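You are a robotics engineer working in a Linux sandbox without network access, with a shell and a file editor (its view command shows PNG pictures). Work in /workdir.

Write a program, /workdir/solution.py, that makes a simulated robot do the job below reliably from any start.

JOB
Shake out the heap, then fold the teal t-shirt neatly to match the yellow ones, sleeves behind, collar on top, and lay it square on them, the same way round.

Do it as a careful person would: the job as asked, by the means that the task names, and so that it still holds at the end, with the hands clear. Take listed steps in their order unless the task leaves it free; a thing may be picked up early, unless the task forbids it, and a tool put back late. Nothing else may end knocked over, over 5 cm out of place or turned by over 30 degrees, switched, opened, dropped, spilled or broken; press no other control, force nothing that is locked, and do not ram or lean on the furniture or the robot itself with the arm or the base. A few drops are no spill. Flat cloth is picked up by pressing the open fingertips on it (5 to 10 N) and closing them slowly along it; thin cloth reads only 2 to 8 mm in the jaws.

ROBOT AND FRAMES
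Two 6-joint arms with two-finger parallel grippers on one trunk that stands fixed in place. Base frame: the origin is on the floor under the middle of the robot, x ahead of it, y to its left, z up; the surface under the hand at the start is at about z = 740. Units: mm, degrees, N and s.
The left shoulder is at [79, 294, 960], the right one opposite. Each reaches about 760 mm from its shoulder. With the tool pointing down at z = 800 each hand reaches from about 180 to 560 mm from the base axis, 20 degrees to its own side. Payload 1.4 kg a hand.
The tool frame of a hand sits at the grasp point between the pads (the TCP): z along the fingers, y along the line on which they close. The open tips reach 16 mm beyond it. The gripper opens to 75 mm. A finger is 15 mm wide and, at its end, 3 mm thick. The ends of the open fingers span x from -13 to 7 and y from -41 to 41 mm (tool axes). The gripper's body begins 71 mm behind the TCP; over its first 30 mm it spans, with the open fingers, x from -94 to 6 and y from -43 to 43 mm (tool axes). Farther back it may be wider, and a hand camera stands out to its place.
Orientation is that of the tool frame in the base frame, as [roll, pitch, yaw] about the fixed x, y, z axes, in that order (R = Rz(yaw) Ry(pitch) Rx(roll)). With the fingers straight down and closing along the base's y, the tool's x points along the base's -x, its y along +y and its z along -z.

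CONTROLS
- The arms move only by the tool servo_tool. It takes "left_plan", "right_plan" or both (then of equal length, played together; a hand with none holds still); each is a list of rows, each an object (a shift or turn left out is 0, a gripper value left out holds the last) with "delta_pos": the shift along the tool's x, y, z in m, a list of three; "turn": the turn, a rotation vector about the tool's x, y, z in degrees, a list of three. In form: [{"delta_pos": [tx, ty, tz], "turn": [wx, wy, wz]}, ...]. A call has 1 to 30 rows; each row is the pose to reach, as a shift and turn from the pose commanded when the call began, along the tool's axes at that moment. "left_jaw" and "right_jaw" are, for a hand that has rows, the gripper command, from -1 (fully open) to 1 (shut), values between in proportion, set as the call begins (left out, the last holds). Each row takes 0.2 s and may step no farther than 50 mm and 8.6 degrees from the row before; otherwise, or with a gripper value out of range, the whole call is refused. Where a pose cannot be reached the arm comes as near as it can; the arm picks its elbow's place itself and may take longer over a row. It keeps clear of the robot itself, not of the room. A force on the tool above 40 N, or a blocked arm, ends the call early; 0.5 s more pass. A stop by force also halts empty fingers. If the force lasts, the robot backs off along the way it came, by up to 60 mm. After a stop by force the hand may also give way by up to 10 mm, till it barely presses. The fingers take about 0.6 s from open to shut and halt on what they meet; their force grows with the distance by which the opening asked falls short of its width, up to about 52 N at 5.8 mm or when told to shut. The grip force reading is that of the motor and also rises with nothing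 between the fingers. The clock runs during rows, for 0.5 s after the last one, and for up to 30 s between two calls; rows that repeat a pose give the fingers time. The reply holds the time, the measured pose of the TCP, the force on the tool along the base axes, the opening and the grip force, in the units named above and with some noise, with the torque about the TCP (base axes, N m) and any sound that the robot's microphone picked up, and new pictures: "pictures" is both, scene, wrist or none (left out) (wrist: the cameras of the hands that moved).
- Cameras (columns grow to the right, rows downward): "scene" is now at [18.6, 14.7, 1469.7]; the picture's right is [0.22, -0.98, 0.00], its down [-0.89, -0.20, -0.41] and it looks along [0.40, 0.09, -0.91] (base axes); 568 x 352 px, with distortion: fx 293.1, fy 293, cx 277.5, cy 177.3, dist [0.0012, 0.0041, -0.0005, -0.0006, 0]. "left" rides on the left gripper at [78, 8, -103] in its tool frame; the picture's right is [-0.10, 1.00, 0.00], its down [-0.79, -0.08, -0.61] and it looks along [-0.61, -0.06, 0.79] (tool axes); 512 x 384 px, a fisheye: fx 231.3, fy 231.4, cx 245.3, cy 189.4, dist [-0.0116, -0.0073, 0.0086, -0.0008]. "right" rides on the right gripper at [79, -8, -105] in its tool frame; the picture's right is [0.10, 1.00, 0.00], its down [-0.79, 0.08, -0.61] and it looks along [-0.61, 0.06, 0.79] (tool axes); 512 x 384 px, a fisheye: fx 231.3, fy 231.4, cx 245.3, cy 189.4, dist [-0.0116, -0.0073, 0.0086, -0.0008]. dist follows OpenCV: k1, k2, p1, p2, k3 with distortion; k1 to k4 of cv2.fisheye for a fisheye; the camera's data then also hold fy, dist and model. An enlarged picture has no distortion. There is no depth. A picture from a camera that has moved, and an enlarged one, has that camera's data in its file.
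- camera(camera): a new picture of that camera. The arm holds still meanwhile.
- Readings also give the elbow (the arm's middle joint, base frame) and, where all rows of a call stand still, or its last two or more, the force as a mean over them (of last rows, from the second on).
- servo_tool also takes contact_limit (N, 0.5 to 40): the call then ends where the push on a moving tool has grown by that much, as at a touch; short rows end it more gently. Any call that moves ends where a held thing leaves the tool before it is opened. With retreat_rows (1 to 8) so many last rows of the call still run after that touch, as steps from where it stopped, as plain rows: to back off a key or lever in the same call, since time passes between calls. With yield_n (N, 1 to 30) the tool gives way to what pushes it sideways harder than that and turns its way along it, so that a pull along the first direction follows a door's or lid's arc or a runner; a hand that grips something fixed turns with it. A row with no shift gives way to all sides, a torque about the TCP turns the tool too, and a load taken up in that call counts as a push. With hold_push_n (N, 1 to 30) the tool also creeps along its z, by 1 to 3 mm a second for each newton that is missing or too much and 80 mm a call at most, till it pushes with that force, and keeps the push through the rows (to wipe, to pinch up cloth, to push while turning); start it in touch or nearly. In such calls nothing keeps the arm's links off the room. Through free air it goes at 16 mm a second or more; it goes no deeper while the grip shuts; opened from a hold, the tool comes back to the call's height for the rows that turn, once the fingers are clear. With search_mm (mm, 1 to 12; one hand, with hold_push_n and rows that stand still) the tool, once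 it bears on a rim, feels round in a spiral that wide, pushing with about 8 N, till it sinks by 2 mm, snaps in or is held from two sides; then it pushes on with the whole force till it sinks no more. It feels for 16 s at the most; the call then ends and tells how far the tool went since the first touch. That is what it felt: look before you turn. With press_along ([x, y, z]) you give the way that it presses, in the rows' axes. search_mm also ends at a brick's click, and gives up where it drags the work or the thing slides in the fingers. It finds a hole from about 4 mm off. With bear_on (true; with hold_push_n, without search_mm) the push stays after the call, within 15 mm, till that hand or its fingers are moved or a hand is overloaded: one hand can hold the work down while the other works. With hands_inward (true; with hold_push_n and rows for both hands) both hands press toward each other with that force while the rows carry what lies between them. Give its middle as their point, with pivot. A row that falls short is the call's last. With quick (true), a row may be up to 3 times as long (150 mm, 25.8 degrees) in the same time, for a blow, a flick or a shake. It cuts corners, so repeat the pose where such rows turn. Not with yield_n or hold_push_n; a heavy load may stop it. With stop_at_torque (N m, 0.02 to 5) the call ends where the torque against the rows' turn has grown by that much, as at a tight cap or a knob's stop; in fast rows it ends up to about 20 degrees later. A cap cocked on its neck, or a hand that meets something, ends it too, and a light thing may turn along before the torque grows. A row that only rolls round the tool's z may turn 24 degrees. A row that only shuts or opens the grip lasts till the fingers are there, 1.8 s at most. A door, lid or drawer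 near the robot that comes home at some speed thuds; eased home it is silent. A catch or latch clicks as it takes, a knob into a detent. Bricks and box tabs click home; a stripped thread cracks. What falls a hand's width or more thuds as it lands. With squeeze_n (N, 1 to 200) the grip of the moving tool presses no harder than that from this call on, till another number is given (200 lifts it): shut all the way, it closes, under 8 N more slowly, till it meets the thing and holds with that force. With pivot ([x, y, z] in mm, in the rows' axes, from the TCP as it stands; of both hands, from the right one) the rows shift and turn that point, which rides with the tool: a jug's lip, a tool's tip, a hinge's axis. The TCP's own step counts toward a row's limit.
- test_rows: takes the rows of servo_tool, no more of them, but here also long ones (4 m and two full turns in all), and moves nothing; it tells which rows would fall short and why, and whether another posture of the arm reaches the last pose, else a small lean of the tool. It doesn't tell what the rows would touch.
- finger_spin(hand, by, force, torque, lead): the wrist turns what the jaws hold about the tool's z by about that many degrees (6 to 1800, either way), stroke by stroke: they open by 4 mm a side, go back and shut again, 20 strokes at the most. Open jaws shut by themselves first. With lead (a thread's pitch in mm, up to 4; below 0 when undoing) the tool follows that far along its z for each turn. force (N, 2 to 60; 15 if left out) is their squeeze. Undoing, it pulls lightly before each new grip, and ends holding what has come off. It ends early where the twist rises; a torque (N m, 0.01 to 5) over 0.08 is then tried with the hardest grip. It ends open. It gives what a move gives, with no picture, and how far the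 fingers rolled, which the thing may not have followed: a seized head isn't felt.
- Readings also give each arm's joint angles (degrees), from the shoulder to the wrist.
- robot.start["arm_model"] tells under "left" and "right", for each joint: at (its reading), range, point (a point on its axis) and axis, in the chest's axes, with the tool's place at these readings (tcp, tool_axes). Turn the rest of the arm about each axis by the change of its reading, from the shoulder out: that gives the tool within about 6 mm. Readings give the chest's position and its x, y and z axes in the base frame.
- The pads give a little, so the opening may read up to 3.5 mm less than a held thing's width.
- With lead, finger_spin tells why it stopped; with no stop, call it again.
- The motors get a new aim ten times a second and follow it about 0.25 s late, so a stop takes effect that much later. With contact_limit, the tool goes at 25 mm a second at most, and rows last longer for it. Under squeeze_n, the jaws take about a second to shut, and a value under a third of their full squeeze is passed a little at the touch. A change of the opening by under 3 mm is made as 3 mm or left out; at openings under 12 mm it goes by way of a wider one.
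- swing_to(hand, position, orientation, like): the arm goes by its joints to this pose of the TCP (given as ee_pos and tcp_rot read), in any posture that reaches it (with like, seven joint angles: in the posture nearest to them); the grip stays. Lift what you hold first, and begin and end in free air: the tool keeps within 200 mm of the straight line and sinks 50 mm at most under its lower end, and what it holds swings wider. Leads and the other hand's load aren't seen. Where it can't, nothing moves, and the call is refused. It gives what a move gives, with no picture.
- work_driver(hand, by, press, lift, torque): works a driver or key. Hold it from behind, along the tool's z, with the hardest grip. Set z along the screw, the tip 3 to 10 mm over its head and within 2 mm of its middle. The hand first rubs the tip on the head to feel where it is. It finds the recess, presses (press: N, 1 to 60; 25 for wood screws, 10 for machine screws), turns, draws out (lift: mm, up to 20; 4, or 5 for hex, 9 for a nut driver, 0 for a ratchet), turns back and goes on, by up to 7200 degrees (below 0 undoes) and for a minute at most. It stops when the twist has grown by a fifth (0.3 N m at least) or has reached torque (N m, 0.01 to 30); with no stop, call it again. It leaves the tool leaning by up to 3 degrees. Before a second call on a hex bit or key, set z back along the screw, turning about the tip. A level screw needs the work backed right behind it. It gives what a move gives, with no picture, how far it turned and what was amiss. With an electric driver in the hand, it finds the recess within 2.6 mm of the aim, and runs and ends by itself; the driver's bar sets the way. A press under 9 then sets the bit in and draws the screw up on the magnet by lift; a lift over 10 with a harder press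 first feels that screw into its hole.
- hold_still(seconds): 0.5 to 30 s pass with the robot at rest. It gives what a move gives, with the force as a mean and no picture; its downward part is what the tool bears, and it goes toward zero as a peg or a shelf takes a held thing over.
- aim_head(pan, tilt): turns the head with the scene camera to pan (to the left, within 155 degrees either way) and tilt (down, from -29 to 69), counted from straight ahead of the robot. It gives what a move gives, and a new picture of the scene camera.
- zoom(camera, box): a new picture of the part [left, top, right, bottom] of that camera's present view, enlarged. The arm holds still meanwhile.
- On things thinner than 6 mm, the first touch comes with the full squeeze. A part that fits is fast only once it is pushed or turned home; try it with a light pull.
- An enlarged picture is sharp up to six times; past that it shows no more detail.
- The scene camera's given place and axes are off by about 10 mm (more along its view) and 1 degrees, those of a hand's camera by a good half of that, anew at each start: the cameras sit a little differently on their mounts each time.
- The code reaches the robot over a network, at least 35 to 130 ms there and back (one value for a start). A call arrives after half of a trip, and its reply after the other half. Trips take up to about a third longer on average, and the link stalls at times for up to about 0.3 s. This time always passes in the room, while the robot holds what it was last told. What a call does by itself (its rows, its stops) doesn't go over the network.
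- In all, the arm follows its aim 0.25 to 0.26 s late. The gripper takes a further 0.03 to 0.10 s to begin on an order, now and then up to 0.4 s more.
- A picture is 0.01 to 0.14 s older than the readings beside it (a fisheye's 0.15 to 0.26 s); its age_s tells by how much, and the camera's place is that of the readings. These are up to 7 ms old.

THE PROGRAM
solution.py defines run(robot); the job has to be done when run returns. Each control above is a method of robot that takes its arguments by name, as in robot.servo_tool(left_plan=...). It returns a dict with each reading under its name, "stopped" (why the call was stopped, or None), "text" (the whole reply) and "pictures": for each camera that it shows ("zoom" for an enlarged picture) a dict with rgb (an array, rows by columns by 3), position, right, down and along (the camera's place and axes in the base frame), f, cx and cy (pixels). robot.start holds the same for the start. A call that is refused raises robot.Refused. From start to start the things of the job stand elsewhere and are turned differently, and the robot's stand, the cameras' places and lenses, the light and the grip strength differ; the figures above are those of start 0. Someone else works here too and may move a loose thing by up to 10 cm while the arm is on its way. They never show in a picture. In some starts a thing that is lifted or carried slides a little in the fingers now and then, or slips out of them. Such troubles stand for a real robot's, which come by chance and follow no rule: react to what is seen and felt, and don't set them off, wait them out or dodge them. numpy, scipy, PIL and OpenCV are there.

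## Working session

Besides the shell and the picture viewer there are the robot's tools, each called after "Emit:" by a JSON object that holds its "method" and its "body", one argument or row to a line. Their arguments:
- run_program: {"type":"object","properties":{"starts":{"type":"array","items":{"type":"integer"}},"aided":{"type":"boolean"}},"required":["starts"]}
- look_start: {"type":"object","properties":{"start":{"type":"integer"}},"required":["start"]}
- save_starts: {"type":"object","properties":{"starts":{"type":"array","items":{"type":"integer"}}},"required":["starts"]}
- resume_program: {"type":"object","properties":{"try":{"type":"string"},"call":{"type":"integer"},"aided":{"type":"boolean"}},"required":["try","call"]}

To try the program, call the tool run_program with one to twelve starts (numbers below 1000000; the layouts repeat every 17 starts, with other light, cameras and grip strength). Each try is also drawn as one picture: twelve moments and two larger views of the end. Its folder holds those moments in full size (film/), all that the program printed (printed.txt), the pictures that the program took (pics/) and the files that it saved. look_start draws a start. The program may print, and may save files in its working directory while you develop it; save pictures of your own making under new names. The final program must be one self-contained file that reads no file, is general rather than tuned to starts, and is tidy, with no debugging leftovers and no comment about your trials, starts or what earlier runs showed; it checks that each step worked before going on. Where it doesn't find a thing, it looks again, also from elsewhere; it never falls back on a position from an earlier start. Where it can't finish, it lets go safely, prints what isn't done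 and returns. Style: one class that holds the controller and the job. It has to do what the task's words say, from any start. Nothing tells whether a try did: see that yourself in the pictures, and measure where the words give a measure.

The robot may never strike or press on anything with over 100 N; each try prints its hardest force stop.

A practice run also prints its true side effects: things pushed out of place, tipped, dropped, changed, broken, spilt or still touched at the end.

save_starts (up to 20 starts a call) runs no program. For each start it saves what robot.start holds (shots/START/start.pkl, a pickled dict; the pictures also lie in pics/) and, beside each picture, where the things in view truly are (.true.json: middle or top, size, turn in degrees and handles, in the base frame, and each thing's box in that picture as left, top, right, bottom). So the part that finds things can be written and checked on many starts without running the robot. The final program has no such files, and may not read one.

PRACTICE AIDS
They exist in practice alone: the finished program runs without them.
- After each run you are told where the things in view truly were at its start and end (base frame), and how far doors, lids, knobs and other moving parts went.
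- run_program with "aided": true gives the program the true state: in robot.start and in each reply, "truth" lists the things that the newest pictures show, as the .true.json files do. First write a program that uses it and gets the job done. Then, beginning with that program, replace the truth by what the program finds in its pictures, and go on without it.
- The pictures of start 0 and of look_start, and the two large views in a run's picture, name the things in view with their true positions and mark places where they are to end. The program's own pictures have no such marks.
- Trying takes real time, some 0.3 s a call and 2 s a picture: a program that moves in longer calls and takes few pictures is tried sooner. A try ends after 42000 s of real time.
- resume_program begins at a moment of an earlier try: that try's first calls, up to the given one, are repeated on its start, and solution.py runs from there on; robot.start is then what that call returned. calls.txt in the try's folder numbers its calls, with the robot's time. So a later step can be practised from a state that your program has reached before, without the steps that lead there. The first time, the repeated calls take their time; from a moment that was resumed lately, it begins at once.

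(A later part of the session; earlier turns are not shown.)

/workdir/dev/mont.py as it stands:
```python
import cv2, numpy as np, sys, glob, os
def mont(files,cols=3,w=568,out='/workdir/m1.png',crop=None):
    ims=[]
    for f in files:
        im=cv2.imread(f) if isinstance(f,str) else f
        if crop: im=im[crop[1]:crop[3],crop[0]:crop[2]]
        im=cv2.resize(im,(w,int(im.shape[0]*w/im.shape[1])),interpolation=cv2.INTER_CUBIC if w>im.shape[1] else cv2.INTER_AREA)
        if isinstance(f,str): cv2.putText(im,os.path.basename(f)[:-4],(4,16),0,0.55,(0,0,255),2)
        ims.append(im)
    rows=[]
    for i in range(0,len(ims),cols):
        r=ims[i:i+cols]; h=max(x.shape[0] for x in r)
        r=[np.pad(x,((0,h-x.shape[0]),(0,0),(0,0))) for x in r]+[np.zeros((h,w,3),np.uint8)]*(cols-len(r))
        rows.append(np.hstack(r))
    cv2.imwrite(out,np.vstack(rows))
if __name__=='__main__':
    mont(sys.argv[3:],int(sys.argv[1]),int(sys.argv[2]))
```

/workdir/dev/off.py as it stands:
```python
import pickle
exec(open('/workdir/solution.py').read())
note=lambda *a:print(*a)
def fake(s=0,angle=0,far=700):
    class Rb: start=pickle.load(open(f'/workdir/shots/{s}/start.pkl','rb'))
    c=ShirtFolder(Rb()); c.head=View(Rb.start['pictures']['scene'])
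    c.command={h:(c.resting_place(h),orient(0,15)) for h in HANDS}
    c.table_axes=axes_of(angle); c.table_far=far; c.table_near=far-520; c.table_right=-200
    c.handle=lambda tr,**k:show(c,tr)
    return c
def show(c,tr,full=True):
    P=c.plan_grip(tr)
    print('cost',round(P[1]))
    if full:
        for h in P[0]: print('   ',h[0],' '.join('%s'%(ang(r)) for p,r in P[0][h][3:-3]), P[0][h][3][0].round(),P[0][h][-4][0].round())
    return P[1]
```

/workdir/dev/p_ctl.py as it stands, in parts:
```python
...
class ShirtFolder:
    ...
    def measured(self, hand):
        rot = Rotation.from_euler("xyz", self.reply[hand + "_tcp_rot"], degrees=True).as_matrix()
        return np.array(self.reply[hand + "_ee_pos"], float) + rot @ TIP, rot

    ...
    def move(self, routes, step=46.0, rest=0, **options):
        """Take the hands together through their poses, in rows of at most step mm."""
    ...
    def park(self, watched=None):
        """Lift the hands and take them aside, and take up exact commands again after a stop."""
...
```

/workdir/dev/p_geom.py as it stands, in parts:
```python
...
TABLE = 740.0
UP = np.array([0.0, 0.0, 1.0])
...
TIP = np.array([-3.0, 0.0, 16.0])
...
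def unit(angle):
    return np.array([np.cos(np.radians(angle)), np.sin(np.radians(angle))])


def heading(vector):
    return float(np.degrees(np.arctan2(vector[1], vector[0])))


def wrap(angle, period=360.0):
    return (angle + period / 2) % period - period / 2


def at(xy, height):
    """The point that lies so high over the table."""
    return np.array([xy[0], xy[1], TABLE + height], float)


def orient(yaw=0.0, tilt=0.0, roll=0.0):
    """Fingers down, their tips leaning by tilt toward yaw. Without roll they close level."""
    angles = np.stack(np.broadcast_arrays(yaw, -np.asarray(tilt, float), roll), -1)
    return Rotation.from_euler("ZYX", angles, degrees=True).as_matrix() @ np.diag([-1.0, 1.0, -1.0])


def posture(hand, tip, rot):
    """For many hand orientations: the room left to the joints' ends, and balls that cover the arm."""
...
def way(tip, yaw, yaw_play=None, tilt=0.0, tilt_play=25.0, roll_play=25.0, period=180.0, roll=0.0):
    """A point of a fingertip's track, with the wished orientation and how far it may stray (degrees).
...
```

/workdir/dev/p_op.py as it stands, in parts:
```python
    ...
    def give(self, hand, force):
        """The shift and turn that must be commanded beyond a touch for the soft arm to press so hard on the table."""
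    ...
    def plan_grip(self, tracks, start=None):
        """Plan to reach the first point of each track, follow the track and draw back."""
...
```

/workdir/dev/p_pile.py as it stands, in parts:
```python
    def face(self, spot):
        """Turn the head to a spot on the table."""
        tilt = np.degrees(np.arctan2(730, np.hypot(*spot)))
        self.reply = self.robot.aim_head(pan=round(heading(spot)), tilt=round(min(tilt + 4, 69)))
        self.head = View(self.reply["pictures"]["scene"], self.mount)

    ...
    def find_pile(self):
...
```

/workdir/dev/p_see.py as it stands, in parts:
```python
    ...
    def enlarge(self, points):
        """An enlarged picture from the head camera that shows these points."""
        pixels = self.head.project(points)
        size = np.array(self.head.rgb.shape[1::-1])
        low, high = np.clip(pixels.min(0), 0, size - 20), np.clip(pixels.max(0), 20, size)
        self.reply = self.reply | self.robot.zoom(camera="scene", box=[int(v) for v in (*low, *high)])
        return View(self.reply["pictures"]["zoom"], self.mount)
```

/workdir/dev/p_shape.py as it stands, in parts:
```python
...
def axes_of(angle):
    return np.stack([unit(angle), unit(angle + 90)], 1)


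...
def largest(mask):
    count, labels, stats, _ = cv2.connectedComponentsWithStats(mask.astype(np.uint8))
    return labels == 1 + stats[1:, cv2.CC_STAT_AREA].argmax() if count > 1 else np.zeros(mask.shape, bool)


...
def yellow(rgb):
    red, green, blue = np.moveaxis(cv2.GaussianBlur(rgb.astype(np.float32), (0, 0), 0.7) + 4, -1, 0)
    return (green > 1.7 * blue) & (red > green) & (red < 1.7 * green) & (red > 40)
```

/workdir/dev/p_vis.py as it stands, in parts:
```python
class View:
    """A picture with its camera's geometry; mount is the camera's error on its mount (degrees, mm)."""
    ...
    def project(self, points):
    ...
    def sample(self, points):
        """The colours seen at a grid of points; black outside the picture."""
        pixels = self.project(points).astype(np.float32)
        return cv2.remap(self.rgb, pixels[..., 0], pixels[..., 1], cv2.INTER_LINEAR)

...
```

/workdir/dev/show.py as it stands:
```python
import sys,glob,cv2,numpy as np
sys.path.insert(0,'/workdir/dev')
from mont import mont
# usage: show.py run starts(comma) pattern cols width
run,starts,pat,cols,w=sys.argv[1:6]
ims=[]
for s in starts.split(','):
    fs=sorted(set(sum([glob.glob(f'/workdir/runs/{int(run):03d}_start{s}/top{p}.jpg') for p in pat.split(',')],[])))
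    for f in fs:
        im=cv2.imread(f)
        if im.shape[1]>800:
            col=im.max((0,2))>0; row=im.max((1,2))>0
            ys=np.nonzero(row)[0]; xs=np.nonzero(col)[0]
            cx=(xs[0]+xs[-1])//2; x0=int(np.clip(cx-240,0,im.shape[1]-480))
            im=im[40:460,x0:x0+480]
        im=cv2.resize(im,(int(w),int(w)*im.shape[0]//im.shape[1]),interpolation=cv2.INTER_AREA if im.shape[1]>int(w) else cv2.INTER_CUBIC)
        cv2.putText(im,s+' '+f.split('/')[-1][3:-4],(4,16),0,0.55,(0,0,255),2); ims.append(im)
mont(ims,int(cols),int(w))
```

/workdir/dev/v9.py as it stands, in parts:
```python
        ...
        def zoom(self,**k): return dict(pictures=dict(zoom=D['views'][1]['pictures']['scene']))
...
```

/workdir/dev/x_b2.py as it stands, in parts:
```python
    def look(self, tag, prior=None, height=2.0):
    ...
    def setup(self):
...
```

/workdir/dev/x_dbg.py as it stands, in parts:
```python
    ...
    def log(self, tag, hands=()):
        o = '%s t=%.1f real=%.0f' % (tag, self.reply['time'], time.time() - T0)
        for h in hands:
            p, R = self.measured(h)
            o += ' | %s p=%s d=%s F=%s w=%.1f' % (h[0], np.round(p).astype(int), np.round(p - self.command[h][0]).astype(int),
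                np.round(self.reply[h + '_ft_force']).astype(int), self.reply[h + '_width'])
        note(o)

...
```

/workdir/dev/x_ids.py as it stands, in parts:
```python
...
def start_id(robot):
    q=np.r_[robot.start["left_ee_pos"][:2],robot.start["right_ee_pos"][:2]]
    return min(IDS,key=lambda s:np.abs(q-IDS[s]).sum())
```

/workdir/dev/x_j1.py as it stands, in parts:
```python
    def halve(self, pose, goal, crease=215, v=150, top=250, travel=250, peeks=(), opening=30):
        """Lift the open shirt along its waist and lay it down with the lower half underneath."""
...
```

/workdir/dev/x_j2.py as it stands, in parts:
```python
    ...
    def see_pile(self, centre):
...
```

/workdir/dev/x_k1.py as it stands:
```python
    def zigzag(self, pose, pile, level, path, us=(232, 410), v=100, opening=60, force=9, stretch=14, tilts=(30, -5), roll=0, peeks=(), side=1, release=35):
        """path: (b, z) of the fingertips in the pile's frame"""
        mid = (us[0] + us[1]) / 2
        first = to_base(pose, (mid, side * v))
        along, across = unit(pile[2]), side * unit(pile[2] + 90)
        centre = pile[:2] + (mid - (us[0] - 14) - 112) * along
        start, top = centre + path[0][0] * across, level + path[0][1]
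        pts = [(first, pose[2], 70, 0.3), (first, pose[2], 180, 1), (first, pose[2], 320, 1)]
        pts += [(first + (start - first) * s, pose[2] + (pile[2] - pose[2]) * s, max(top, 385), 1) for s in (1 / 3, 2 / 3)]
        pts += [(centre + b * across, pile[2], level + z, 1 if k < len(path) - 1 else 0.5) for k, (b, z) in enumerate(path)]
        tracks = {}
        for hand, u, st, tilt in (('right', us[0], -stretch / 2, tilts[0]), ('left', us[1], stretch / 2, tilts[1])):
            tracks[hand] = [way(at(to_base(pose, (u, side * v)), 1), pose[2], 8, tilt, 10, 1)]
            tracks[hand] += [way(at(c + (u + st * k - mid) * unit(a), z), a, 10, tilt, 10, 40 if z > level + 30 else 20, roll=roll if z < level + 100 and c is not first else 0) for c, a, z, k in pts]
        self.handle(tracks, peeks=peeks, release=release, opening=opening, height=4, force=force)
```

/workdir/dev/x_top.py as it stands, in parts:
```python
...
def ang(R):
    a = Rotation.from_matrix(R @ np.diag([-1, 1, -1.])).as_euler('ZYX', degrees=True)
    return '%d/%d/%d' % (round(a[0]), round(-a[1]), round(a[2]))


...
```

```bash
cd /workdir/dev
cat > x_k2.py <<'EOF'

    def slide(self, pile, goal, force=7, height=43, lead=15):
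        n = 2 + int(np.linalg.norm(goal[:2] - pile[:2]) / 70)
        goal = goal + np.r_[lead * unit(heading(goal[:2] - pile[:2])), 0]
        track = []
        for s in np.linspace(0, 1, n):
            p = pile + (goal - pile) * s
            track.append(way(at(p[:2] - 5 * unit(p[2]), height), p[2], None, 0, 15, 1))
        poses, cost = self.plan_grip({'left': track})
        p = poses['left']
        note('slide', pile, goal, round(cost), [ang(r) for _, r in p[3:-3]])
        self.move({'left': p[:3]}, opening=75)
        self.move({'left': p[3:4]}, step=20)
        self.log('touch', poses)
        shift, turn = self.give('left', force)
        shift = shift - np.clip(self.measured('left')[0][2] - p[3][0][2], 0, 10) * UP
        self.move({'left': [(p[3][0] + shift, turn @ p[3][1])]}, step=20)
        self.log('press', poses)
        self.move({'left': [(t + shift, turn @ r) for t, r in p[4:-3]]}, step=22)
        self.log('slid', poses)
        tip = self.measured('left')[0]
        self.move({'left': [(tip + 5 * UP, p[-4][1]), (tip + 60 * UP, p[-3][1])]})
        return goal

    def pile_picture(self, view, pile, height):
        a, b = np.meshgrid(np.arange(165, -165, -0.8), np.arange(150, -150, -0.8), indexing='ij')
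        pts = np.dstack([np.dstack([a, b]) @ axes_of(pile[2]).T + pile[:2], np.full(a.shape, TABLE + height)])
        return np.ascontiguousarray(view.sample(pts)[..., ::-1])

    def save(self, tag, im):
        self.count = getattr(self, 'count', 0) + 1
        cv2.imwrite('top%02d_%s.jpg' % (self.count, tag), im)

    def from_above(self, tag, pile, height):
        yaw = heading(pile[:2] - [60, 300])
        rot = orient(yaw, -10)
        tip = at(pile[:2], 430) - rot @ ([78, 8, -103] - TIP)
        mid = (self.command['left'][0] + tip) / 2
        mid[2] = 1020
        self.move({'left': [(mid, orient(heading(mid - [60, 300, 0]), 5)), (tip + [0, 20, 20], rot), (tip, rot)]}, opening=75, rest=2, pictures='wrist')
        view = View(self.reply['pictures']['left'], self.hand_mounts['left'])
        px = view.project([at(pile[:2] + 220 * unit(a), height) for a in range(0, 360, 30)])
        box = [int(v) for v in (*np.clip(px.min(0), 0, [500, 380]), *np.clip(px.max(0), 10, [512, 384]))]
        view = View(self.robot.zoom(camera='left', box=box)['pictures']['zoom'], self.hand_mounts['left'])
        im = self.pile_picture(view, pile, height)
        if tag == 'bare':
            self.bare = cv2.findContours(largest(yellow(im[..., ::-1])).astype(np.uint8), cv2.RETR_EXTERNAL, cv2.CHAIN_APPROX_NONE)[0]
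        else:
            cv2.drawContours(im, self.bare, -1, (0, 0, 255), 1)
            self.save(tag, im)

    def from_head(self, tag, pile, height=55):
        self.park(pile[:2])
        self.face(pile[:2])
        view = self.enlarge([at(pile[:2] + 220 * unit(a), height) for a in range(0, 360, 30)])
        im = self.pile_picture(view, pile, height)
        cv2.rectangle(im, (int(55.5 / .8), int(50.5 / .8)), (int(244.5 / .8), int(279.5 / .8)), (0, 0, 255), 1)
        self.save(tag, im)
        for t in self.reply.get('truth', []):
            rel = lambda p: np.r_[(np.array(p[:2]) - pile[:2]) @ axes_of(pile[2]), p[2] - 782].round()
            if 'teal' in t['name']:
                note(tag.upper(), 'centre', rel(t['centre']), 'top', t['top_z'] - 782, 'neck', rel(t['neck']), 'corners', [rel(c).tolist() for c in t['own_corners']], 'open', t['lies_open'])
            elif 'yellow' in t['name']:
                note('   slab', rel(t['centre']), round(wrap(t['yaw'] + 90 - pile[2])))

    def job(self):
        sid = start_id(self.robot)
        P = lambda x, y, a: np.array([x, y, a, 0, 0.])
        A = [(62, 335), (55, 315), (-25, 240), (-100, 170), (-105, 155), (-15, 88), (50, 28), (72, 10)]
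        B = [(35, 335), (28, 315), (-50, 240), (-120, 170), (-125, 155), (-15, 105), (50, 40), (72, 10)]
        C = [(120, 335), (100, 300), (-20, 235), (-140, 180), (-110, 160), (-15, 88), (50, 28), (72, 10)]
        k = dict(heading=35, path=A, du=14, u2=410, push=12) | {
            0: {}, 9: dict(stretch=26, push=8), 15: dict(stretch=5, push=18), 2: dict(path=B), 3: dict(path=C, push=8), 7: dict(opening=75, v=105, push=18),
            12: dict(heading=55, roll=-30), 10: dict(opening=48, heading=20), 1: dict(du=32, push=18), 5: dict(du=6, push=8), 14: dict(u2=392), 4: dict(path=B, stretch=26, heading=20, push=18)}[sid]
        note('VARIANT', k)
        self.setup()
        pose, _ = self.look('start')
        goal = P(375, max(-130, (self.table_right + 120 - 375 * self.table_axes[0, 1]) / self.table_axes[1, 1] - 40), 55)
        self.halve(pose, goal)
        home = pile = self.find_pile()
        h = k.pop('heading')
        stage = np.array([435., goal[1] + 400 + 0.5 * (h - 20), h])
        pile = self.see_pile(self.slide(pile, stage)[:2])
        self.from_above('bare', pile, 42)
        self.park()
        self.face((400, 80))
        pose, folds = self.look('halved', None, 4)
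        push, crease = k.pop('push'), folds[0][1]
        self.zigzag(pose, pile, 42, us=(crease + k.pop('du'), k.pop('u2')), peeks=(6, 8), **k)
        self.from_above('above', pile, 52)
        self.from_head('laid', pile)
        self.slide(pile, home, push, 48)
        self.from_head('home', home)
EOF
sed -i 's/centre = pile\[:2\] + (mid - (us\[0\] - 14) - 112) \* along/centre = pile[:2] + (mid - self.crease - 112) * along/' x_k1.py
sed -i "s/push, crease = k.pop('push'), folds\[0\]\[1\]/push = k.pop('push'); self.crease = crease = folds[0][1]/" x_k2.py
./mk.sh x_b1.py x_b2.py x_j1.py x_j2.py x_k1.py x_k2.py x_run.py; python3 -c "
exec(open('off.py').read())
c=fake()
for p in ((435,270),(435,330),(470,270)):
    p=np.array(p); rot=orient(heading(p-[60,300]),-10); tip=at(p,430)-rot@([78,8,-103]-TIP); print(tip,posture('left',tip,rot[None])[0])
"
```

```text
[ 493.3  257.3 1038.7] [-41.4]
[ 494.6  326.7 1038.7] [-41.4]
[ 528.4  257.7 1038.7] [-56.2]
```

```bash
cd /workdir/dev; python3 -c "
exec(open('off.py').read())
c=fake()
for p in ((435,270),(435,330)):
  for H in (300,340,380):
    for t in (-5,0,5):
      for dy in (0,90,180):
        p=np.array(p); rot=orient(heading(p-[60,300])+dy,t); tip=at(p,H)-rot@([78,8,-103]-TIP); print(H,t,dy,posture('left',tip,rot[None])[0],end=' | ')
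      print()
"
```

```text
300 -5 0 [-17.1] | 300 -5 90 [13.8] | 300 -5 180 [-68.2] | 
300 0 0 [-13.7] | 300 0 90 [13.4] | 300 0 180 [-68.2] | 
300 5 0 [-10.3] | 300 5 90 [13.] | 300 5 180 [-68.2] | 
340 -5 0 [-20.9] | 340 -5 90 [4.7] | 340 -5 180 [-68.2] | 
340 0 0 [-17.5] | 340 0 90 [4.2] | 340 0 180 [-68.2] | 
340 5 0 [-14.1] | 340 5 90 [3.6] | 340 5 180 [-68.2] | 
380 -5 0 [-27.] | 380 -5 90 [-5.6] | 380 -5 180 [-68.2] | 
380 0 0 [-24.9] | 380 0 90 [-6.5] | 380 0 180 [-68.2] | 
380 5 0 [-22.4] | 380 5 90 [-7.5] | 380 5 180 [-68.2] | 
300 -5 0 [-17.1] | 300 -5 90 [13.8] | 300 -5 180 [-68.2] | 
300 0 0 [-13.7] | 300 0 90 [13.4] | 300 0 180 [-68.2] | 
300 5 0 [-10.3] | 300 5 90 [13.] | 300 5 180 [-68.2] | 
340 -5 0 [-20.9] | 340 -5 90 [4.7] | 340 -5 180 [-68.2] | 
340 0 0 [-17.5] | 340 0 90 [4.2] | 340 0 180 [-68.2] | 
340 5 0 [-14.1] | 340 5 90 [3.6] | 340 5 180 [-68.2] | 
380 -5 0 [-27.] | 380 -5 90 [-5.6] | 380 -5 180 [-68.2] | 
380 0 0 [-24.9] | 380 0 90 [-6.5] | 380 0 180 [-68.2] | 
380 5 0 [-22.4] | 380 5 90 [-7.5] | 380 5 180 [-68.2] | 
```

```bash
cd /workdir/dev; python3 - <<'EOF'
s=open('x_k2.py').read()
s=s.replace("""        yaw = heading(pile[:2] - [60, 300])
        rot = orient(yaw, -10)
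        tip = at(pile[:2], 430)""","""        yaw = heading(pile[:2] - [60, 300]) + 90
        rot = orient(yaw, -17)
        tip = at(pile[:2], 335)""").replace("mid[2] = 1020","mid[2] = 950").replace("orient(heading(mid - [60, 300, 0]), 5)), (tip + [0, 20, 20], rot)","orient(heading(mid - [60, 300, 0]) + 45, 5)), (tip + [0, 25, -15], rot)")
open('x_k2.py','w').write(s)
EOF
./mk.sh x_b1.py x_b2.py x_j1.py x_j2.py x_k1.py x_k2.py x_run.py; python3 -c "
exec(open('off.py').read())
for p in ((435,270),(435,330),(420,350)):
    p=np.array(p); rot=orient(heading(p-[60,300])+90,-17); tip=at(p,335)-rot@([78,8,-103]-TIP); print(tip,posture('left',tip,rot[None])[0],posture('left',tip+[0,25,-15],rot[None])[0])
"
```

```text
[446.4 311.9 937.5] [6.9] [8.1]
[439.6 373.2 937.5] [6.9] [7.6]
[422.1 393.4 937.5] [8.3] [9.]
```

Emit:
{"method": "run_program", "body": {
  "starts": [0,9,15,2,3,7,12,10,1,5,14,4],
  "aided": true
}}

```text
start 0: the program ran to its end; ended at 122 s after 60 calls; force stops 0; side effects: none; picture: runs/016_start0/film.png
truly, at the start (base frame, mm): teal t-shirt middle [461.0, 77.0, 742.0], its own corners (two of the hem, then the upper outer ends) [[220.0, 230.0, 742.0], [239.0, -102.0, 742.0], [589.0, -169.0, 743.0], [561.0, 335.0, 743.0]], the middle of its top edge [663.0, 88.0, 742.0], 100% lying open; folded yellow t-shirt middle [441.0, 492.0, 771.0], turned -57.0 degrees; folded yellow t-shirt middle [448.0, 497.0, 750.0], turned -60.0 degrees
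truly, at the end (base frame, mm): teal t-shirt middle [453.0, 458.0, 796.0], its own corners (two of the hem, then the upper outer ends) [[490.0, 515.0, 786.0], [546.0, 479.0, 783.0], [491.0, 497.0, 783.0], [505.0, 445.0, 795.0]], the middle of its top edge [542.0, 521.0, 782.0], 26% lying open; folded yellow t-shirt middle [442.0, 453.0, 771.0], turned -55.0 degrees; folded yellow t-shirt middle [447.0, 458.0, 750.0], turned -58.0 degrees; tea towel middle [-61.0, 650.0, 913.0], its own corners [[116.0, 552.0, 911.0], [113.0, 556.0, 913.0], [107.0, 555.0, 914.0], [102.0, 554.0, 916.0]], 27% lying open; washing basket middle [390.0, 876.0, 782.0], turned -85.0 degrees; blender speed dial middle [-21.0, 874.0, 995.0], turned to 0.0 degrees (shut 0.0, open 120.0)
truly, parts that move: blender speed dial turns from 0 (shut) to 120 (open) degrees: 0 at the start, 0 to 0 on the way, 0 at the end

start 9: the program ran to its end; ended at 131 s after 68 calls; force stops 0; side effects: none; picture: runs/016_start9/film.png
truly, at the start (base frame, mm): teal t-shirt middle [451.0, -39.0, 742.0], its own corners (two of the hem, then the upper outer ends) [[243.0, 156.0, 742.0], [200.0, -174.0, 742.0], [532.0, -304.0, 743.0], [598.0, 196.0, 743.0]], the middle of its top edge [652.0, -65.0, 742.0], 100% lying open; folded yellow t-shirt middle [499.0, 355.0, 771.0], turned -112.0 degrees; folded yellow t-shirt middle [508.0, 354.0, 750.0], turned -115.0 degrees
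truly, at the end (base frame, mm): teal t-shirt middle [446.0, 305.0, 798.0], its own corners (two of the hem, then the upper outer ends) [[323.0, 296.0, 776.0], [428.0, 396.0, 790.0], [496.0, 327.0, 782.0], [492.0, 244.0, 799.0]], the middle of its top edge [599.0, 291.0, 783.0], 27% lying open; tea towel middle [89.0, 612.0, 913.0], its own corners [[242.0, 480.0, 911.0], [240.0, 485.0, 913.0], [234.0, 484.0, 914.0], [229.0, 485.0, 916.0]], 27% lying open; folded yellow t-shirt middle [470.0, 317.0, 771.0], turned -88.0 degrees; folded yellow t-shirt middle [482.0, 326.0, 750.0], turned -91.0 degrees; blender speed dial middle [173.0, 823.0, 995.0], turned to 0.0 degrees (shut 0.0, open 120.0); washing basket middle [576.0, 742.0, 782.0], turned -96.0 degrees
truly, parts that move: blender speed dial turns from 0 (shut) to 120 (open) degrees: 0 at the start, 0 to 0 on the way, 0 at the end

start 15: the program ran to its end; ended at 112 s after 59 calls; force stops 0; side effects: tee pile was pushed out of place; picture: runs/016_start15/film.png
truly, at the start (base frame, mm): teal t-shirt middle [464.0, 23.0, 742.0], its own corners (two of the hem, then the upper outer ends) [[255.0, 218.0, 742.0], [213.0, -113.0, 742.0], [546.0, -242.0, 743.0], [609.0, 259.0, 743.0]], the middle of its top edge [665.0, -3.0, 742.0], 100% lying open; folded yellow t-shirt middle [525.0, 418.0, 771.0], turned -89.0 degrees; folded yellow t-shirt middle [537.0, 426.0, 750.0], turned -91.0 degrees
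truly, at the end (base frame, mm): teal t-shirt middle [470.0, 356.0, 795.0], its own corners (two of the hem, then the upper outer ends) [[533.0, 382.0, 783.0], [562.0, 337.0, 783.0], [486.0, 370.0, 782.0], [494.0, 312.0, 796.0]], the middle of its top edge [569.0, 393.0, 766.0], 26% lying open; folded yellow t-shirt middle [462.0, 338.0, 771.0], turned -67.0 degrees; folded yellow t-shirt middle [469.0, 343.0, 750.0], turned -69.0 degrees; tea towel middle [63.0, 673.0, 913.0], its own corners [[219.0, 546.0, 911.0], [218.0, 551.0, 913.0], [211.0, 550.0, 914.0], [206.0, 551.0, 916.0]], 27% lying open; blender speed dial middle [141.0, 887.0, 995.0], turned to 0.0 degrees (shut 0.0, open 120.0)
truly, parts that move: blender speed dial turns from 0 (shut) to 120 (open) degrees: 0 at the start, 0 to 0 on the way, 0 at the end

start 2: the program ran to its end; ended at 115 s after 59 calls; force stops 0; side effects: none; picture: runs/016_start2/film.png
truly, at the start (base frame, mm): teal t-shirt middle [449.0, -44.0, 742.0], its own corners (two of the hem, then the upper outer ends) [[263.0, 172.0, 742.0], [184.0, -151.0, 742.0], [500.0, -317.0, 743.0], [620.0, 173.0, 743.0]], the middle of its top edge [646.0, -93.0, 742.0], 100% lying open; folded yellow t-shirt middle [455.0, 437.0, 771.0], turned -103.0 degrees; folded yellow t-shirt middle [466.0, 438.0, 750.0], turned -106.0 degrees
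truly, at the end (base frame, mm): teal t-shirt middle [447.0, 392.0, 794.0], its own corners (two of the hem, then the upper outer ends) [[533.0, 442.0, 783.0], [548.0, 370.0, 782.0], [503.0, 394.0, 783.0], [471.0, 362.0, 792.0]], the middle of its top edge [550.0, 398.0, 787.0], 28% lying open; folded yellow t-shirt middle [431.0, 394.0, 771.0], turned -83.0 degrees; tea towel middle [154.0, 703.0, 913.0], its own corners [[286.0, 550.0, 911.0], [286.0, 555.0, 913.0], [279.0, 555.0, 914.0], [274.0, 557.0, 916.0]], 27% lying open; folded yellow t-shirt middle [440.0, 401.0, 750.0], turned -86.0 degrees; blender speed dial middle [268.0, 899.0, 995.0], turned to 0.0 degrees (shut 0.0, open 120.0)
truly, parts that move: blender speed dial turns from 0 (shut) to 120 (open) degrees: 0 at the start, 0 to 0 on the way, 0 at the end

start 3: the program ran to its end; ended at 113 s after 59 calls; force stops 0; side effects: none; picture: runs/016_start3/film.png
truly, at the start (base frame, mm): teal t-shirt middle [427.0, 3.0, 742.0], its own corners (two of the hem, then the upper outer ends) [[237.0, 215.0, 742.0], [165.0, -110.0, 742.0], [485.0, -268.0, 743.0], [594.0, 224.0, 743.0]], the middle of its top edge [625.0, -41.0, 742.0], 100% lying open; folded yellow t-shirt middle [530.0, 452.0, 771.0], turned -88.0 degrees; folded yellow t-shirt middle [542.0, 461.0, 750.0], turned -91.0 degrees
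truly, at the end (base frame, mm): teal t-shirt middle [521.0, 418.0, 793.0], its own corners (two of the hem, then the upper outer ends) [[584.0, 463.0, 790.0], [630.0, 389.0, 782.0], [589.0, 461.0, 782.0], [546.0, 390.0, 791.0]], the middle of its top edge [626.0, 440.0, 785.0], 29% lying open; folded yellow t-shirt middle [513.0, 420.0, 771.0], turned -78.0 degrees; tea towel middle [122.0, 718.0, 913.0], its own corners [[258.0, 568.0, 911.0], [257.0, 573.0, 913.0], [251.0, 574.0, 914.0], [246.0, 575.0, 916.0]], 27% lying open; folded yellow t-shirt middle [521.0, 424.0, 750.0], turned -81.0 degrees; blender speed dial middle [232.0, 917.0, 995.0], turned to 0.0 degrees (shut 0.0, open 120.0)
truly, parts that move: blender speed dial turns from 0 (shut) to 120 (open) degrees: 0 at the start, 0 to 0 on the way, 0 at the end

start 7: the program ran to its end; ended at 119 s after 60 calls; force stops 0; side effects: none; picture: runs/016_start7/film.png
truly, at the start (base frame, mm): teal t-shirt middle [480.0, 156.0, 742.0], its own corners (two of the hem, then the upper outer ends) [[244.0, 317.0, 742.0], [252.0, -16.0, 742.0], [600.0, -93.0, 743.0], [588.0, 411.0, 743.0]], the middle of its top edge [682.0, 161.0, 742.0], 100% lying open; folded yellow t-shirt middle [379.0, 601.0, 771.0], turned -84.0 degrees; folded yellow t-shirt middle [389.0, 606.0, 750.0], turned -87.0 degrees
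truly, at the end (base frame, mm): teal t-shirt middle [357.0, 567.0, 794.0], its own corners (two of the hem, then the upper outer ends) [[427.0, 626.0, 783.0], [458.0, 557.0, 783.0], [414.0, 585.0, 783.0], [367.0, 557.0, 791.0]], the middle of its top edge [471.0, 580.0, 783.0], 30% lying open; folded yellow t-shirt middle [365.0, 557.0, 771.0], turned -79.0 degrees; folded yellow t-shirt middle [376.0, 568.0, 750.0], turned -82.0 degrees; tea towel middle [-37.0, 743.0, 913.0], its own corners [[137.0, 640.0, 911.0], [135.0, 644.0, 913.0], [128.0, 643.0, 914.0], [123.0, 643.0, 916.0]], 27% lying open
truly, parts that move: blender speed dial turns from 0 (shut) to 120 (open) degrees: 0 at the start, 0 to 0 on the way, 0 at the end

start 12: the program ran to its end; ended at 93 s after 48 calls; force stops 0; side effects: tee pile was pushed out of place; tee is still touched; picture: runs/016_start12/film.png
truly, at the start (base frame, mm): teal t-shirt middle [465.0, 142.0, 742.0], its own corners (two of the hem, then the upper outer ends) [[199.0, 245.0, 742.0], [282.0, -77.0, 742.0], [639.0, -74.0, 743.0], [513.0, 414.0, 743.0]], the middle of its top edge [661.0, 192.0, 742.0], 100% lying open; folded yellow t-shirt middle [307.0, 538.0, 771.0], turned -44.0 degrees; folded yellow t-shirt middle [311.0, 545.0, 750.0], turned -47.0 degrees
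truly, at the end (base frame, mm): teal t-shirt middle [391.0, 341.0, 1019.0], its own corners (two of the hem, then the upper outer ends) [[447.0, 411.0, 1070.0], [460.0, 416.0, 892.0], [446.0, 321.0, 811.0], [400.0, 382.0, 1000.0]], the middle of its top edge [475.0, 413.0, 1055.0], 13% lying open; folded yellow t-shirt middle [425.0, 318.0, 771.0], turned -49.0 degrees; folded yellow t-shirt middle [430.0, 325.0, 750.0], turned -51.0 degrees

start 10: the program ran to its end; ended at 130 s after 65 calls; force stops 0; side effects: none; picture: runs/016_start10/film.png
truly, at the start (base frame, mm): teal t-shirt middle [436.0, -10.0, 742.0], its own corners (two of the hem, then the upper outer ends) [[247.0, 204.0, 742.0], [173.0, -121.0, 742.0], [491.0, -281.0, 743.0], [604.0, 211.0, 743.0]], the middle of its top edge [633.0, -55.0, 742.0], 100% lying open; folded yellow t-shirt middle [529.0, 467.0, 771.0], turned -120.0 degrees; folded yellow t-shirt middle [539.0, 465.0, 750.0], turned -122.0 degrees
truly, at the end (base frame, mm): teal t-shirt middle [522.0, 428.0, 795.0], its own corners (two of the hem, then the upper outer ends) [[608.0, 426.0, 783.0], [601.0, 387.0, 783.0], [572.0, 421.0, 783.0], [537.0, 392.0, 792.0]], the middle of its top edge [622.0, 388.0, 783.0], 27% lying open; tea towel middle [154.0, 720.0, 913.0], its own corners [[291.0, 571.0, 911.0], [290.0, 576.0, 913.0], [283.0, 576.0, 914.0], [279.0, 578.0, 916.0]], 27% lying open; folded yellow t-shirt middle [509.0, 430.0, 771.0], turned -103.0 degrees; folded yellow t-shirt middle [520.0, 432.0, 750.0], turned -105.0 degrees; blender speed dial middle [263.0, 920.0, 995.0], turned to 0.0 degrees (shut 0.0, open 120.0)
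truly, parts that move: blender speed dial turns from 0 (shut) to 120 (open) degrees: 0 at the start, 0 to 0 on the way, 0 at the end

start 1: the program ran to its end; ended at 123 s after 60 calls; force stops 0; side effects: tee pile was pushed out of place; picture: runs/016_start1/film.png
truly, at the start (base frame, mm): teal t-shirt middle [412.0, 133.0, 742.0], its own corners (two of the hem, then the upper outer ends) [[165.0, 276.0, 742.0], [197.0, -55.0, 742.0], [550.0, -108.0, 743.0], [502.0, 395.0, 743.0]], the middle of its top edge [614.0, 152.0, 742.0], 100% lying open; folded yellow t-shirt middle [306.0, 492.0, 771.0], turned -72.0 degrees; folded yellow t-shirt middle [315.0, 505.0, 750.0], turned -75.0 degrees
truly, at the end (base frame, mm): teal t-shirt middle [308.0, 443.0, 795.0], its own corners (two of the hem, then the upper outer ends) [[381.0, 491.0, 783.0], [409.0, 440.0, 793.0], [387.0, 472.0, 783.0], [328.0, 415.0, 799.0]], the middle of its top edge [409.0, 467.0, 793.0], 27% lying open; folded yellow t-shirt middle [320.0, 441.0, 771.0], turned -74.0 degrees; folded yellow t-shirt middle [329.0, 455.0, 750.0], turned -76.0 degrees; tea towel middle [-95.0, 699.0, 913.0], its own corners [[82.0, 602.0, 911.0], [80.0, 607.0, 913.0], [74.0, 605.0, 914.0], [69.0, 604.0, 916.0]], 27% lying open; washing basket middle [355.0, 928.0, 782.0], turned -84.0 degrees

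start 5: the program crashed; ended at 94 s after 47 calls; force stops 0; side effects: tee pile was pushed out of place; tee is still touched; picture: runs/016_start5/film.png
truly, at the start (base frame, mm): teal t-shirt middle [427.0, 78.0, 742.0], its own corners (two of the hem, then the upper outer ends) [[221.0, 275.0, 742.0], [174.0, -54.0, 742.0], [505.0, -188.0, 743.0], [575.0, 312.0, 743.0]], the middle of its top edge [628.0, 50.0, 742.0], 100% lying open; folded yellow t-shirt middle [433.0, 500.0, 771.0], turned -110.0 degrees; folded yellow t-shirt middle [443.0, 500.0, 750.0], turned -113.0 degrees
truly, at the end (base frame, mm): teal t-shirt middle [426.0, -35.0, 747.0], its own corners (two of the hem, then the upper outer ends) [[380.0, 109.0, 742.0], [587.0, -42.0, 742.0], [593.0, -142.0, 741.0], [311.0, 77.0, 741.0]], the middle of its top edge [484.0, 64.0, 742.0], 51% lying open; folded yellow t-shirt middle [412.0, 275.0, 771.0], turned -60.0 degrees; folded yellow t-shirt middle [417.0, 281.0, 750.0], turned -63.0 degrees
truly, parts that move: blender speed dial turns from 0 (shut) to 120 (open) degrees: 0 at the start, 0 to 0 on the way, 0 at the end
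Traceback (most recent call last):
  File "solution.py", line 1173, in run
    c.job()
    ~~~~~^^
  File "solution.py", line 1163, in job
    self.zigzag(pose, pile, 42, us=(crease + k.pop('du'), k.pop('u2')), peeks=(6, 8), **k)
    ~~~~~~~~~~~^^^^^^^^^^^^^^^^^^^^^^^^^^^^^^^^^^^^^^^^^^^^^^^^^^^^^^^^^^^^^^^^^^^^^^^^^^^
  File "solution.py", line 1074, in zigzag
    self.handle(tracks, peeks=peeks, release=release, opening=opening, height=4, force=force)
    ~~~~~~~~~~~^^^^^^^^^^^^^^^^^^^^^^^^^^^^^^^^^^^^^^^^^^^^^^^^^^^^^^^^^^^^^^^^^^^^^^^^^^^^^^
  File "solution.py", line 758, in handle
    self.pinch(self.take_aim({h: p[2] for h, p in poses.items()}, height), opening, force)
    ~~~~~~~~~~^^^^^^^^^^^^^^^^^^^^^^^^^^^^^^^^^^^^^^^^^^^^^^^^^^^^^^^^^^^^^^^^^^^^^^^^^^^^
  File "solution.py", line 749, in pinch
    self.move({h: [(tip + 25 * UP, rot)] for h, (tip, rot) in aims.items()}, opening=opening + 8 * attempt + 8)
    ~~~~~~~~~^^^^^^^^^^^^^^^^^^^^^^^^^^^^^^^^^^^^^^^^^^^^^^^^^^^^^^^^^^^^^^^^^^^^^^^^^^^^^^^^^^^^^^^^^^^^^^^^^^
  File "solution.py", line 281, in move
    self.play({h: paths[h] + [last[h]] * rest for h in routes}, **options)
    ~~~~~~~~~^^^^^^^^^^^^^^^^^^^^^^^^^^^^^^^^^^^^^^^^^^^^^^^^^^^^^^^^^^^^^
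  File "solution.py", line 252, in play
    self.reply = self.robot.servo_tool(**call)
                 ~~~~~~~~~~~~~~~~~~~~~^^^^^^^^
Refused: -1.0266666666666668 is not a number from -1 to 1

start 14: the program ran to its end; ended at 119 s after 59 calls; force stops 0; side effects: none; picture: runs/016_start14/film.png
truly, at the start (base frame, mm): teal t-shirt middle [474.0, 26.0, 742.0], its own corners (two of the hem, then the upper outer ends) [[235.0, 183.0, 742.0], [249.0, -150.0, 742.0], [599.0, -221.0, 743.0], [578.0, 283.0, 743.0]], the middle of its top edge [676.0, 34.0, 742.0], 100% lying open; folded yellow t-shirt middle [429.0, 460.0, 771.0], turned -55.0 degrees; folded yellow t-shirt middle [434.0, 466.0, 750.0], turned -58.0 degrees
truly, at the end (base frame, mm): teal t-shirt middle [436.0, 437.0, 794.0], its own corners (two of the hem, then the upper outer ends) [[489.0, 482.0, 783.0], [543.0, 439.0, 785.0], [444.0, 466.0, 782.0], [481.0, 423.0, 791.0]], the middle of its top edge [531.0, 502.0, 773.0], 29% lying open; folded yellow t-shirt middle [433.0, 432.0, 771.0], turned -54.0 degrees; folded yellow t-shirt middle [437.0, 439.0, 750.0], turned -56.0 degrees; tea towel middle [-2.0, 636.0, 913.0], its own corners [[165.0, 523.0, 911.0], [163.0, 527.0, 913.0], [156.0, 526.0, 914.0], [152.0, 526.0, 916.0]], 27% lying open; washing basket middle [468.0, 821.0, 782.0], turned -90.0 degrees
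truly, parts that move: blender speed dial turns from 0 (shut) to 120 (open) degrees: 0 at the start, 0 to 0 on the way, 0 at the end

start 4: the program ran to its end; ended at 117 s after 60 calls; force stops 0; side effects: tee pile was pushed out of place; picture: runs/016_start4/film.png
truly, at the start (base frame, mm): teal t-shirt middle [468.0, 53.0, 742.0], its own corners (two of the hem, then the upper outer ends) [[232.0, 213.0, 742.0], [241.0, -119.0, 742.0], [590.0, -196.0, 743.0], [576.0, 308.0, 743.0]], the middle of its top edge [671.0, 59.0, 742.0], 100% lying open; folded yellow t-shirt middle [389.0, 464.0, 771.0], turned -82.0 degrees; folded yellow t-shirt middle [400.0, 473.0, 750.0], turned -85.0 degrees
truly, at the end (base frame, mm): teal t-shirt middle [379.0, 416.0, 795.0], its own corners (two of the hem, then the upper outer ends) [[456.0, 471.0, 783.0], [489.0, 384.0, 783.0], [460.0, 412.0, 783.0], [396.0, 398.0, 791.0]], the middle of its top edge [488.0, 432.0, 779.0], 29% lying open; folded yellow t-shirt middle [372.0, 412.0, 771.0], turned -81.0 degrees; folded yellow t-shirt middle [383.0, 422.0, 750.0], turned -83.0 degrees; tea towel middle [-16.0, 658.0, 913.0], its own corners [[156.0, 553.0, 911.0], [154.0, 557.0, 913.0], [147.0, 556.0, 914.0], [143.0, 556.0, 916.0]], 27% lying open
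truly, parts that move: blender speed dial turns from 0 (shut) to 120 (open) degrees: 0 at the start, 0 to 0 on the way, 0 at the end
```

```bash
cd /workdir; python3 dev/show.py 016 0,9,15,2,3,7,10,1,14,4 '*laid,*home' 6 330; for s in 0 9 15 2 3 7 12 10 1 5 14 4; do echo "== $s"; grep -E '^(LAID|HOME|TROUBLE|SHORT)' runs/016_start$s/log.txt | cut -c1-170; done
```

```text
== 0
LAID centre [13. -6. 16.] top 51.0 neck [120.  -3.   1.] corners [[77.0, 22.0, 5.0], [103.0, -40.0, 1.0], [68.0, 6.0, 0.0], [49.0, -43.0, 19.0]] open 0.26
HOME centre [ -5. -35.  14.] top 48.0 neck [104. -30.   0.] corners [[57.0, -7.0, 4.0], [85.0, -67.0, 1.0], [48.0, -22.0, 1.0], [32.0, -74.0, 13.0]] open 0.26
== 9
SHORT None ['right hand out of reach, approached as far as the arm can: row 2 (row 2: the arm would meet the other arm; short by 14.0 mm and 1.0 degrees)']
LAID centre [-26. -12.  18.] top 53.0 neck [126. -25.   4.] corners [[-145.0, -16.0, -10.0], [-38.0, 81.0, 10.0], [28.0, 12.0, 1.0], [18.0, -73.0, 18.0]] open 0.27
HOME centre [-31. -60.  16.] top 47.0 neck [116. -15.   1.] corners [[-142.0, -115.0, -6.0], [-83.0, 17.0, 8.0], [7.0, -21.0, 0.0], [34.0, -99.0, 17.0]] open 0.27
== 15
LAID centre [-4.  3. 14.] top 42.0 neck [113.  -0.   1.] corners [[65.0, 7.0, 3.0], [91.0, -45.0, 2.0], [35.0, 21.0, 0.0], [13.0, -42.0, 22.0]] open 0.27
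HOME centre [-56. -57.  13.] top 52.0 neck [ 44. -22. -16.] corners [[8.0, -32.0, 1.0], [36.0, -78.0, 1.0], [-40.0, -43.0, 0.0], [-33.0, -101.0, 14.0]] open 0.26
== 2
LAID centre [ 11. -12.  13.] top 40.0 neck [116.  -7.   7.] corners [[100.0, 40.0, 2.0], [115.0, -38.0, 0.0], [71.0, -10.0, 0.0], [36.0, -39.0, 14.0]] open 0.28
HOME centre [  0. -41.  12.] top 46.0 neck [ 99. -11.   5.] corners [[72.0, 28.0, 1.0], [104.0, -39.0, 0.0], [54.0, -26.0, 1.0], [31.0, -65.0, 10.0]] open 0.28
== 3
LAID centre [ 6. -6. 11.] top 36.0 neck [112.  -3.   3.] corners [[79.0, 27.0, 8.0], [110.0, -55.0, 0.0], [84.0, 24.0, 0.0], [29.0, -38.0, 9.0]] open 0.29
HOME centre [ -9. -29.  11.] top 37.0 neck [ 97. -10.   3.] corners [[56.0, 14.0, 8.0], [99.0, -61.0, 0.0], [60.0, 12.0, 0.0], [15.0, -58.0, 9.0]] open 0.29
== 7
LAID centre [-6.  9. 13.] top 40.0 neck [110.   1.   3.] corners [[76.0, 54.0, 1.0], [94.0, -17.0, 1.0], [57.0, 15.0, 2.0], [2.0, -2.0, 13.0]] open 0.3
HOME centre [-27. -25.  12.] top 41.0 neck [ 88. -25.   1.] corners [[49.0, 26.0, 1.0], [73.0, -46.0, 1.0], [32.0, -14.0, 1.0], [-18.0, -36.0, 9.0]] open 0.3
== 12
SHORT None ['right hand out of reach, approached as far as the arm can: row 26 (row 26: the arm is stretched; short by 20.0 mm and 3.0 degrees)']
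TROUBLE a hand could not reach its place
== 10
LAID centre [10. -4. 14.] top 36.0 neck [120. -11.   4.] corners [[95.0, 23.0, 1.0], [101.0, -19.0, 1.0], [66.0, 7.0, 1.0], [36.0, -32.0, 17.0]] open 0.28
HOME centre [ 10. -30.  13.] top 36.0 neck [117. -15.   1.] corners [[86.0, 11.0, 1.0], [99.0, -26.0, 1.0], [57.0, -11.0, 1.0], [41.0, -54.0, 10.0]] open 0.27
== 1
LAID centre [-10.   3.  14.] top 43.0 neck [93. -8.  5.] corners [[76.0, 29.0, 1.0], [87.0, -29.0, 10.0], [74.0, 10.0, 2.0], [-1.0, -31.0, 18.0]] open 0.27
HOME centre [-13. -44.  13.] top 40.0 neck [ 90. -50.  11.] corners [[71.0, -19.0, 1.0], [82.0, -76.0, 11.0], [71.0, -39.0, 1.0], [-2.0, -76.0, 17.0]] open 0.27
== 5
== 14
LAID centre [ 7. -2. 13.] top 40.0 neck [123.  -2.  -6.] corners [[76.0, 6.0, 1.0], [96.0, -60.0, 3.0], [32.0, 18.0, 0.0], [36.0, -39.0, 12.0]] open 0.3
HOME centre [ -3. -23.  12.] top 39.0 neck [112. -24.  -9.] corners [[66.0, -16.0, 1.0], [86.0, -82.0, 3.0], [20.0, -4.0, 0.0], [26.0, -60.0, 9.0]] open 0.29
== 4
LAID centre [10. -1. 14.] top 44.0 neck [120.  -3.  -1.] corners [[96.0, 43.0, 1.0], [114.0, -47.0, 1.0], [90.0, -14.0, 1.0], [26.0, -21.0, 13.0]] open 0.3
HOME centre [-13. -43.  13.] top 44.0 neck [ 97. -40.  -3.] corners [[70.0, 2.0, 1.0], [92.0, -88.0, 1.0], [66.0, -57.0, 1.0], [1.0, -63.0, 9.0]] open 0.29
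```

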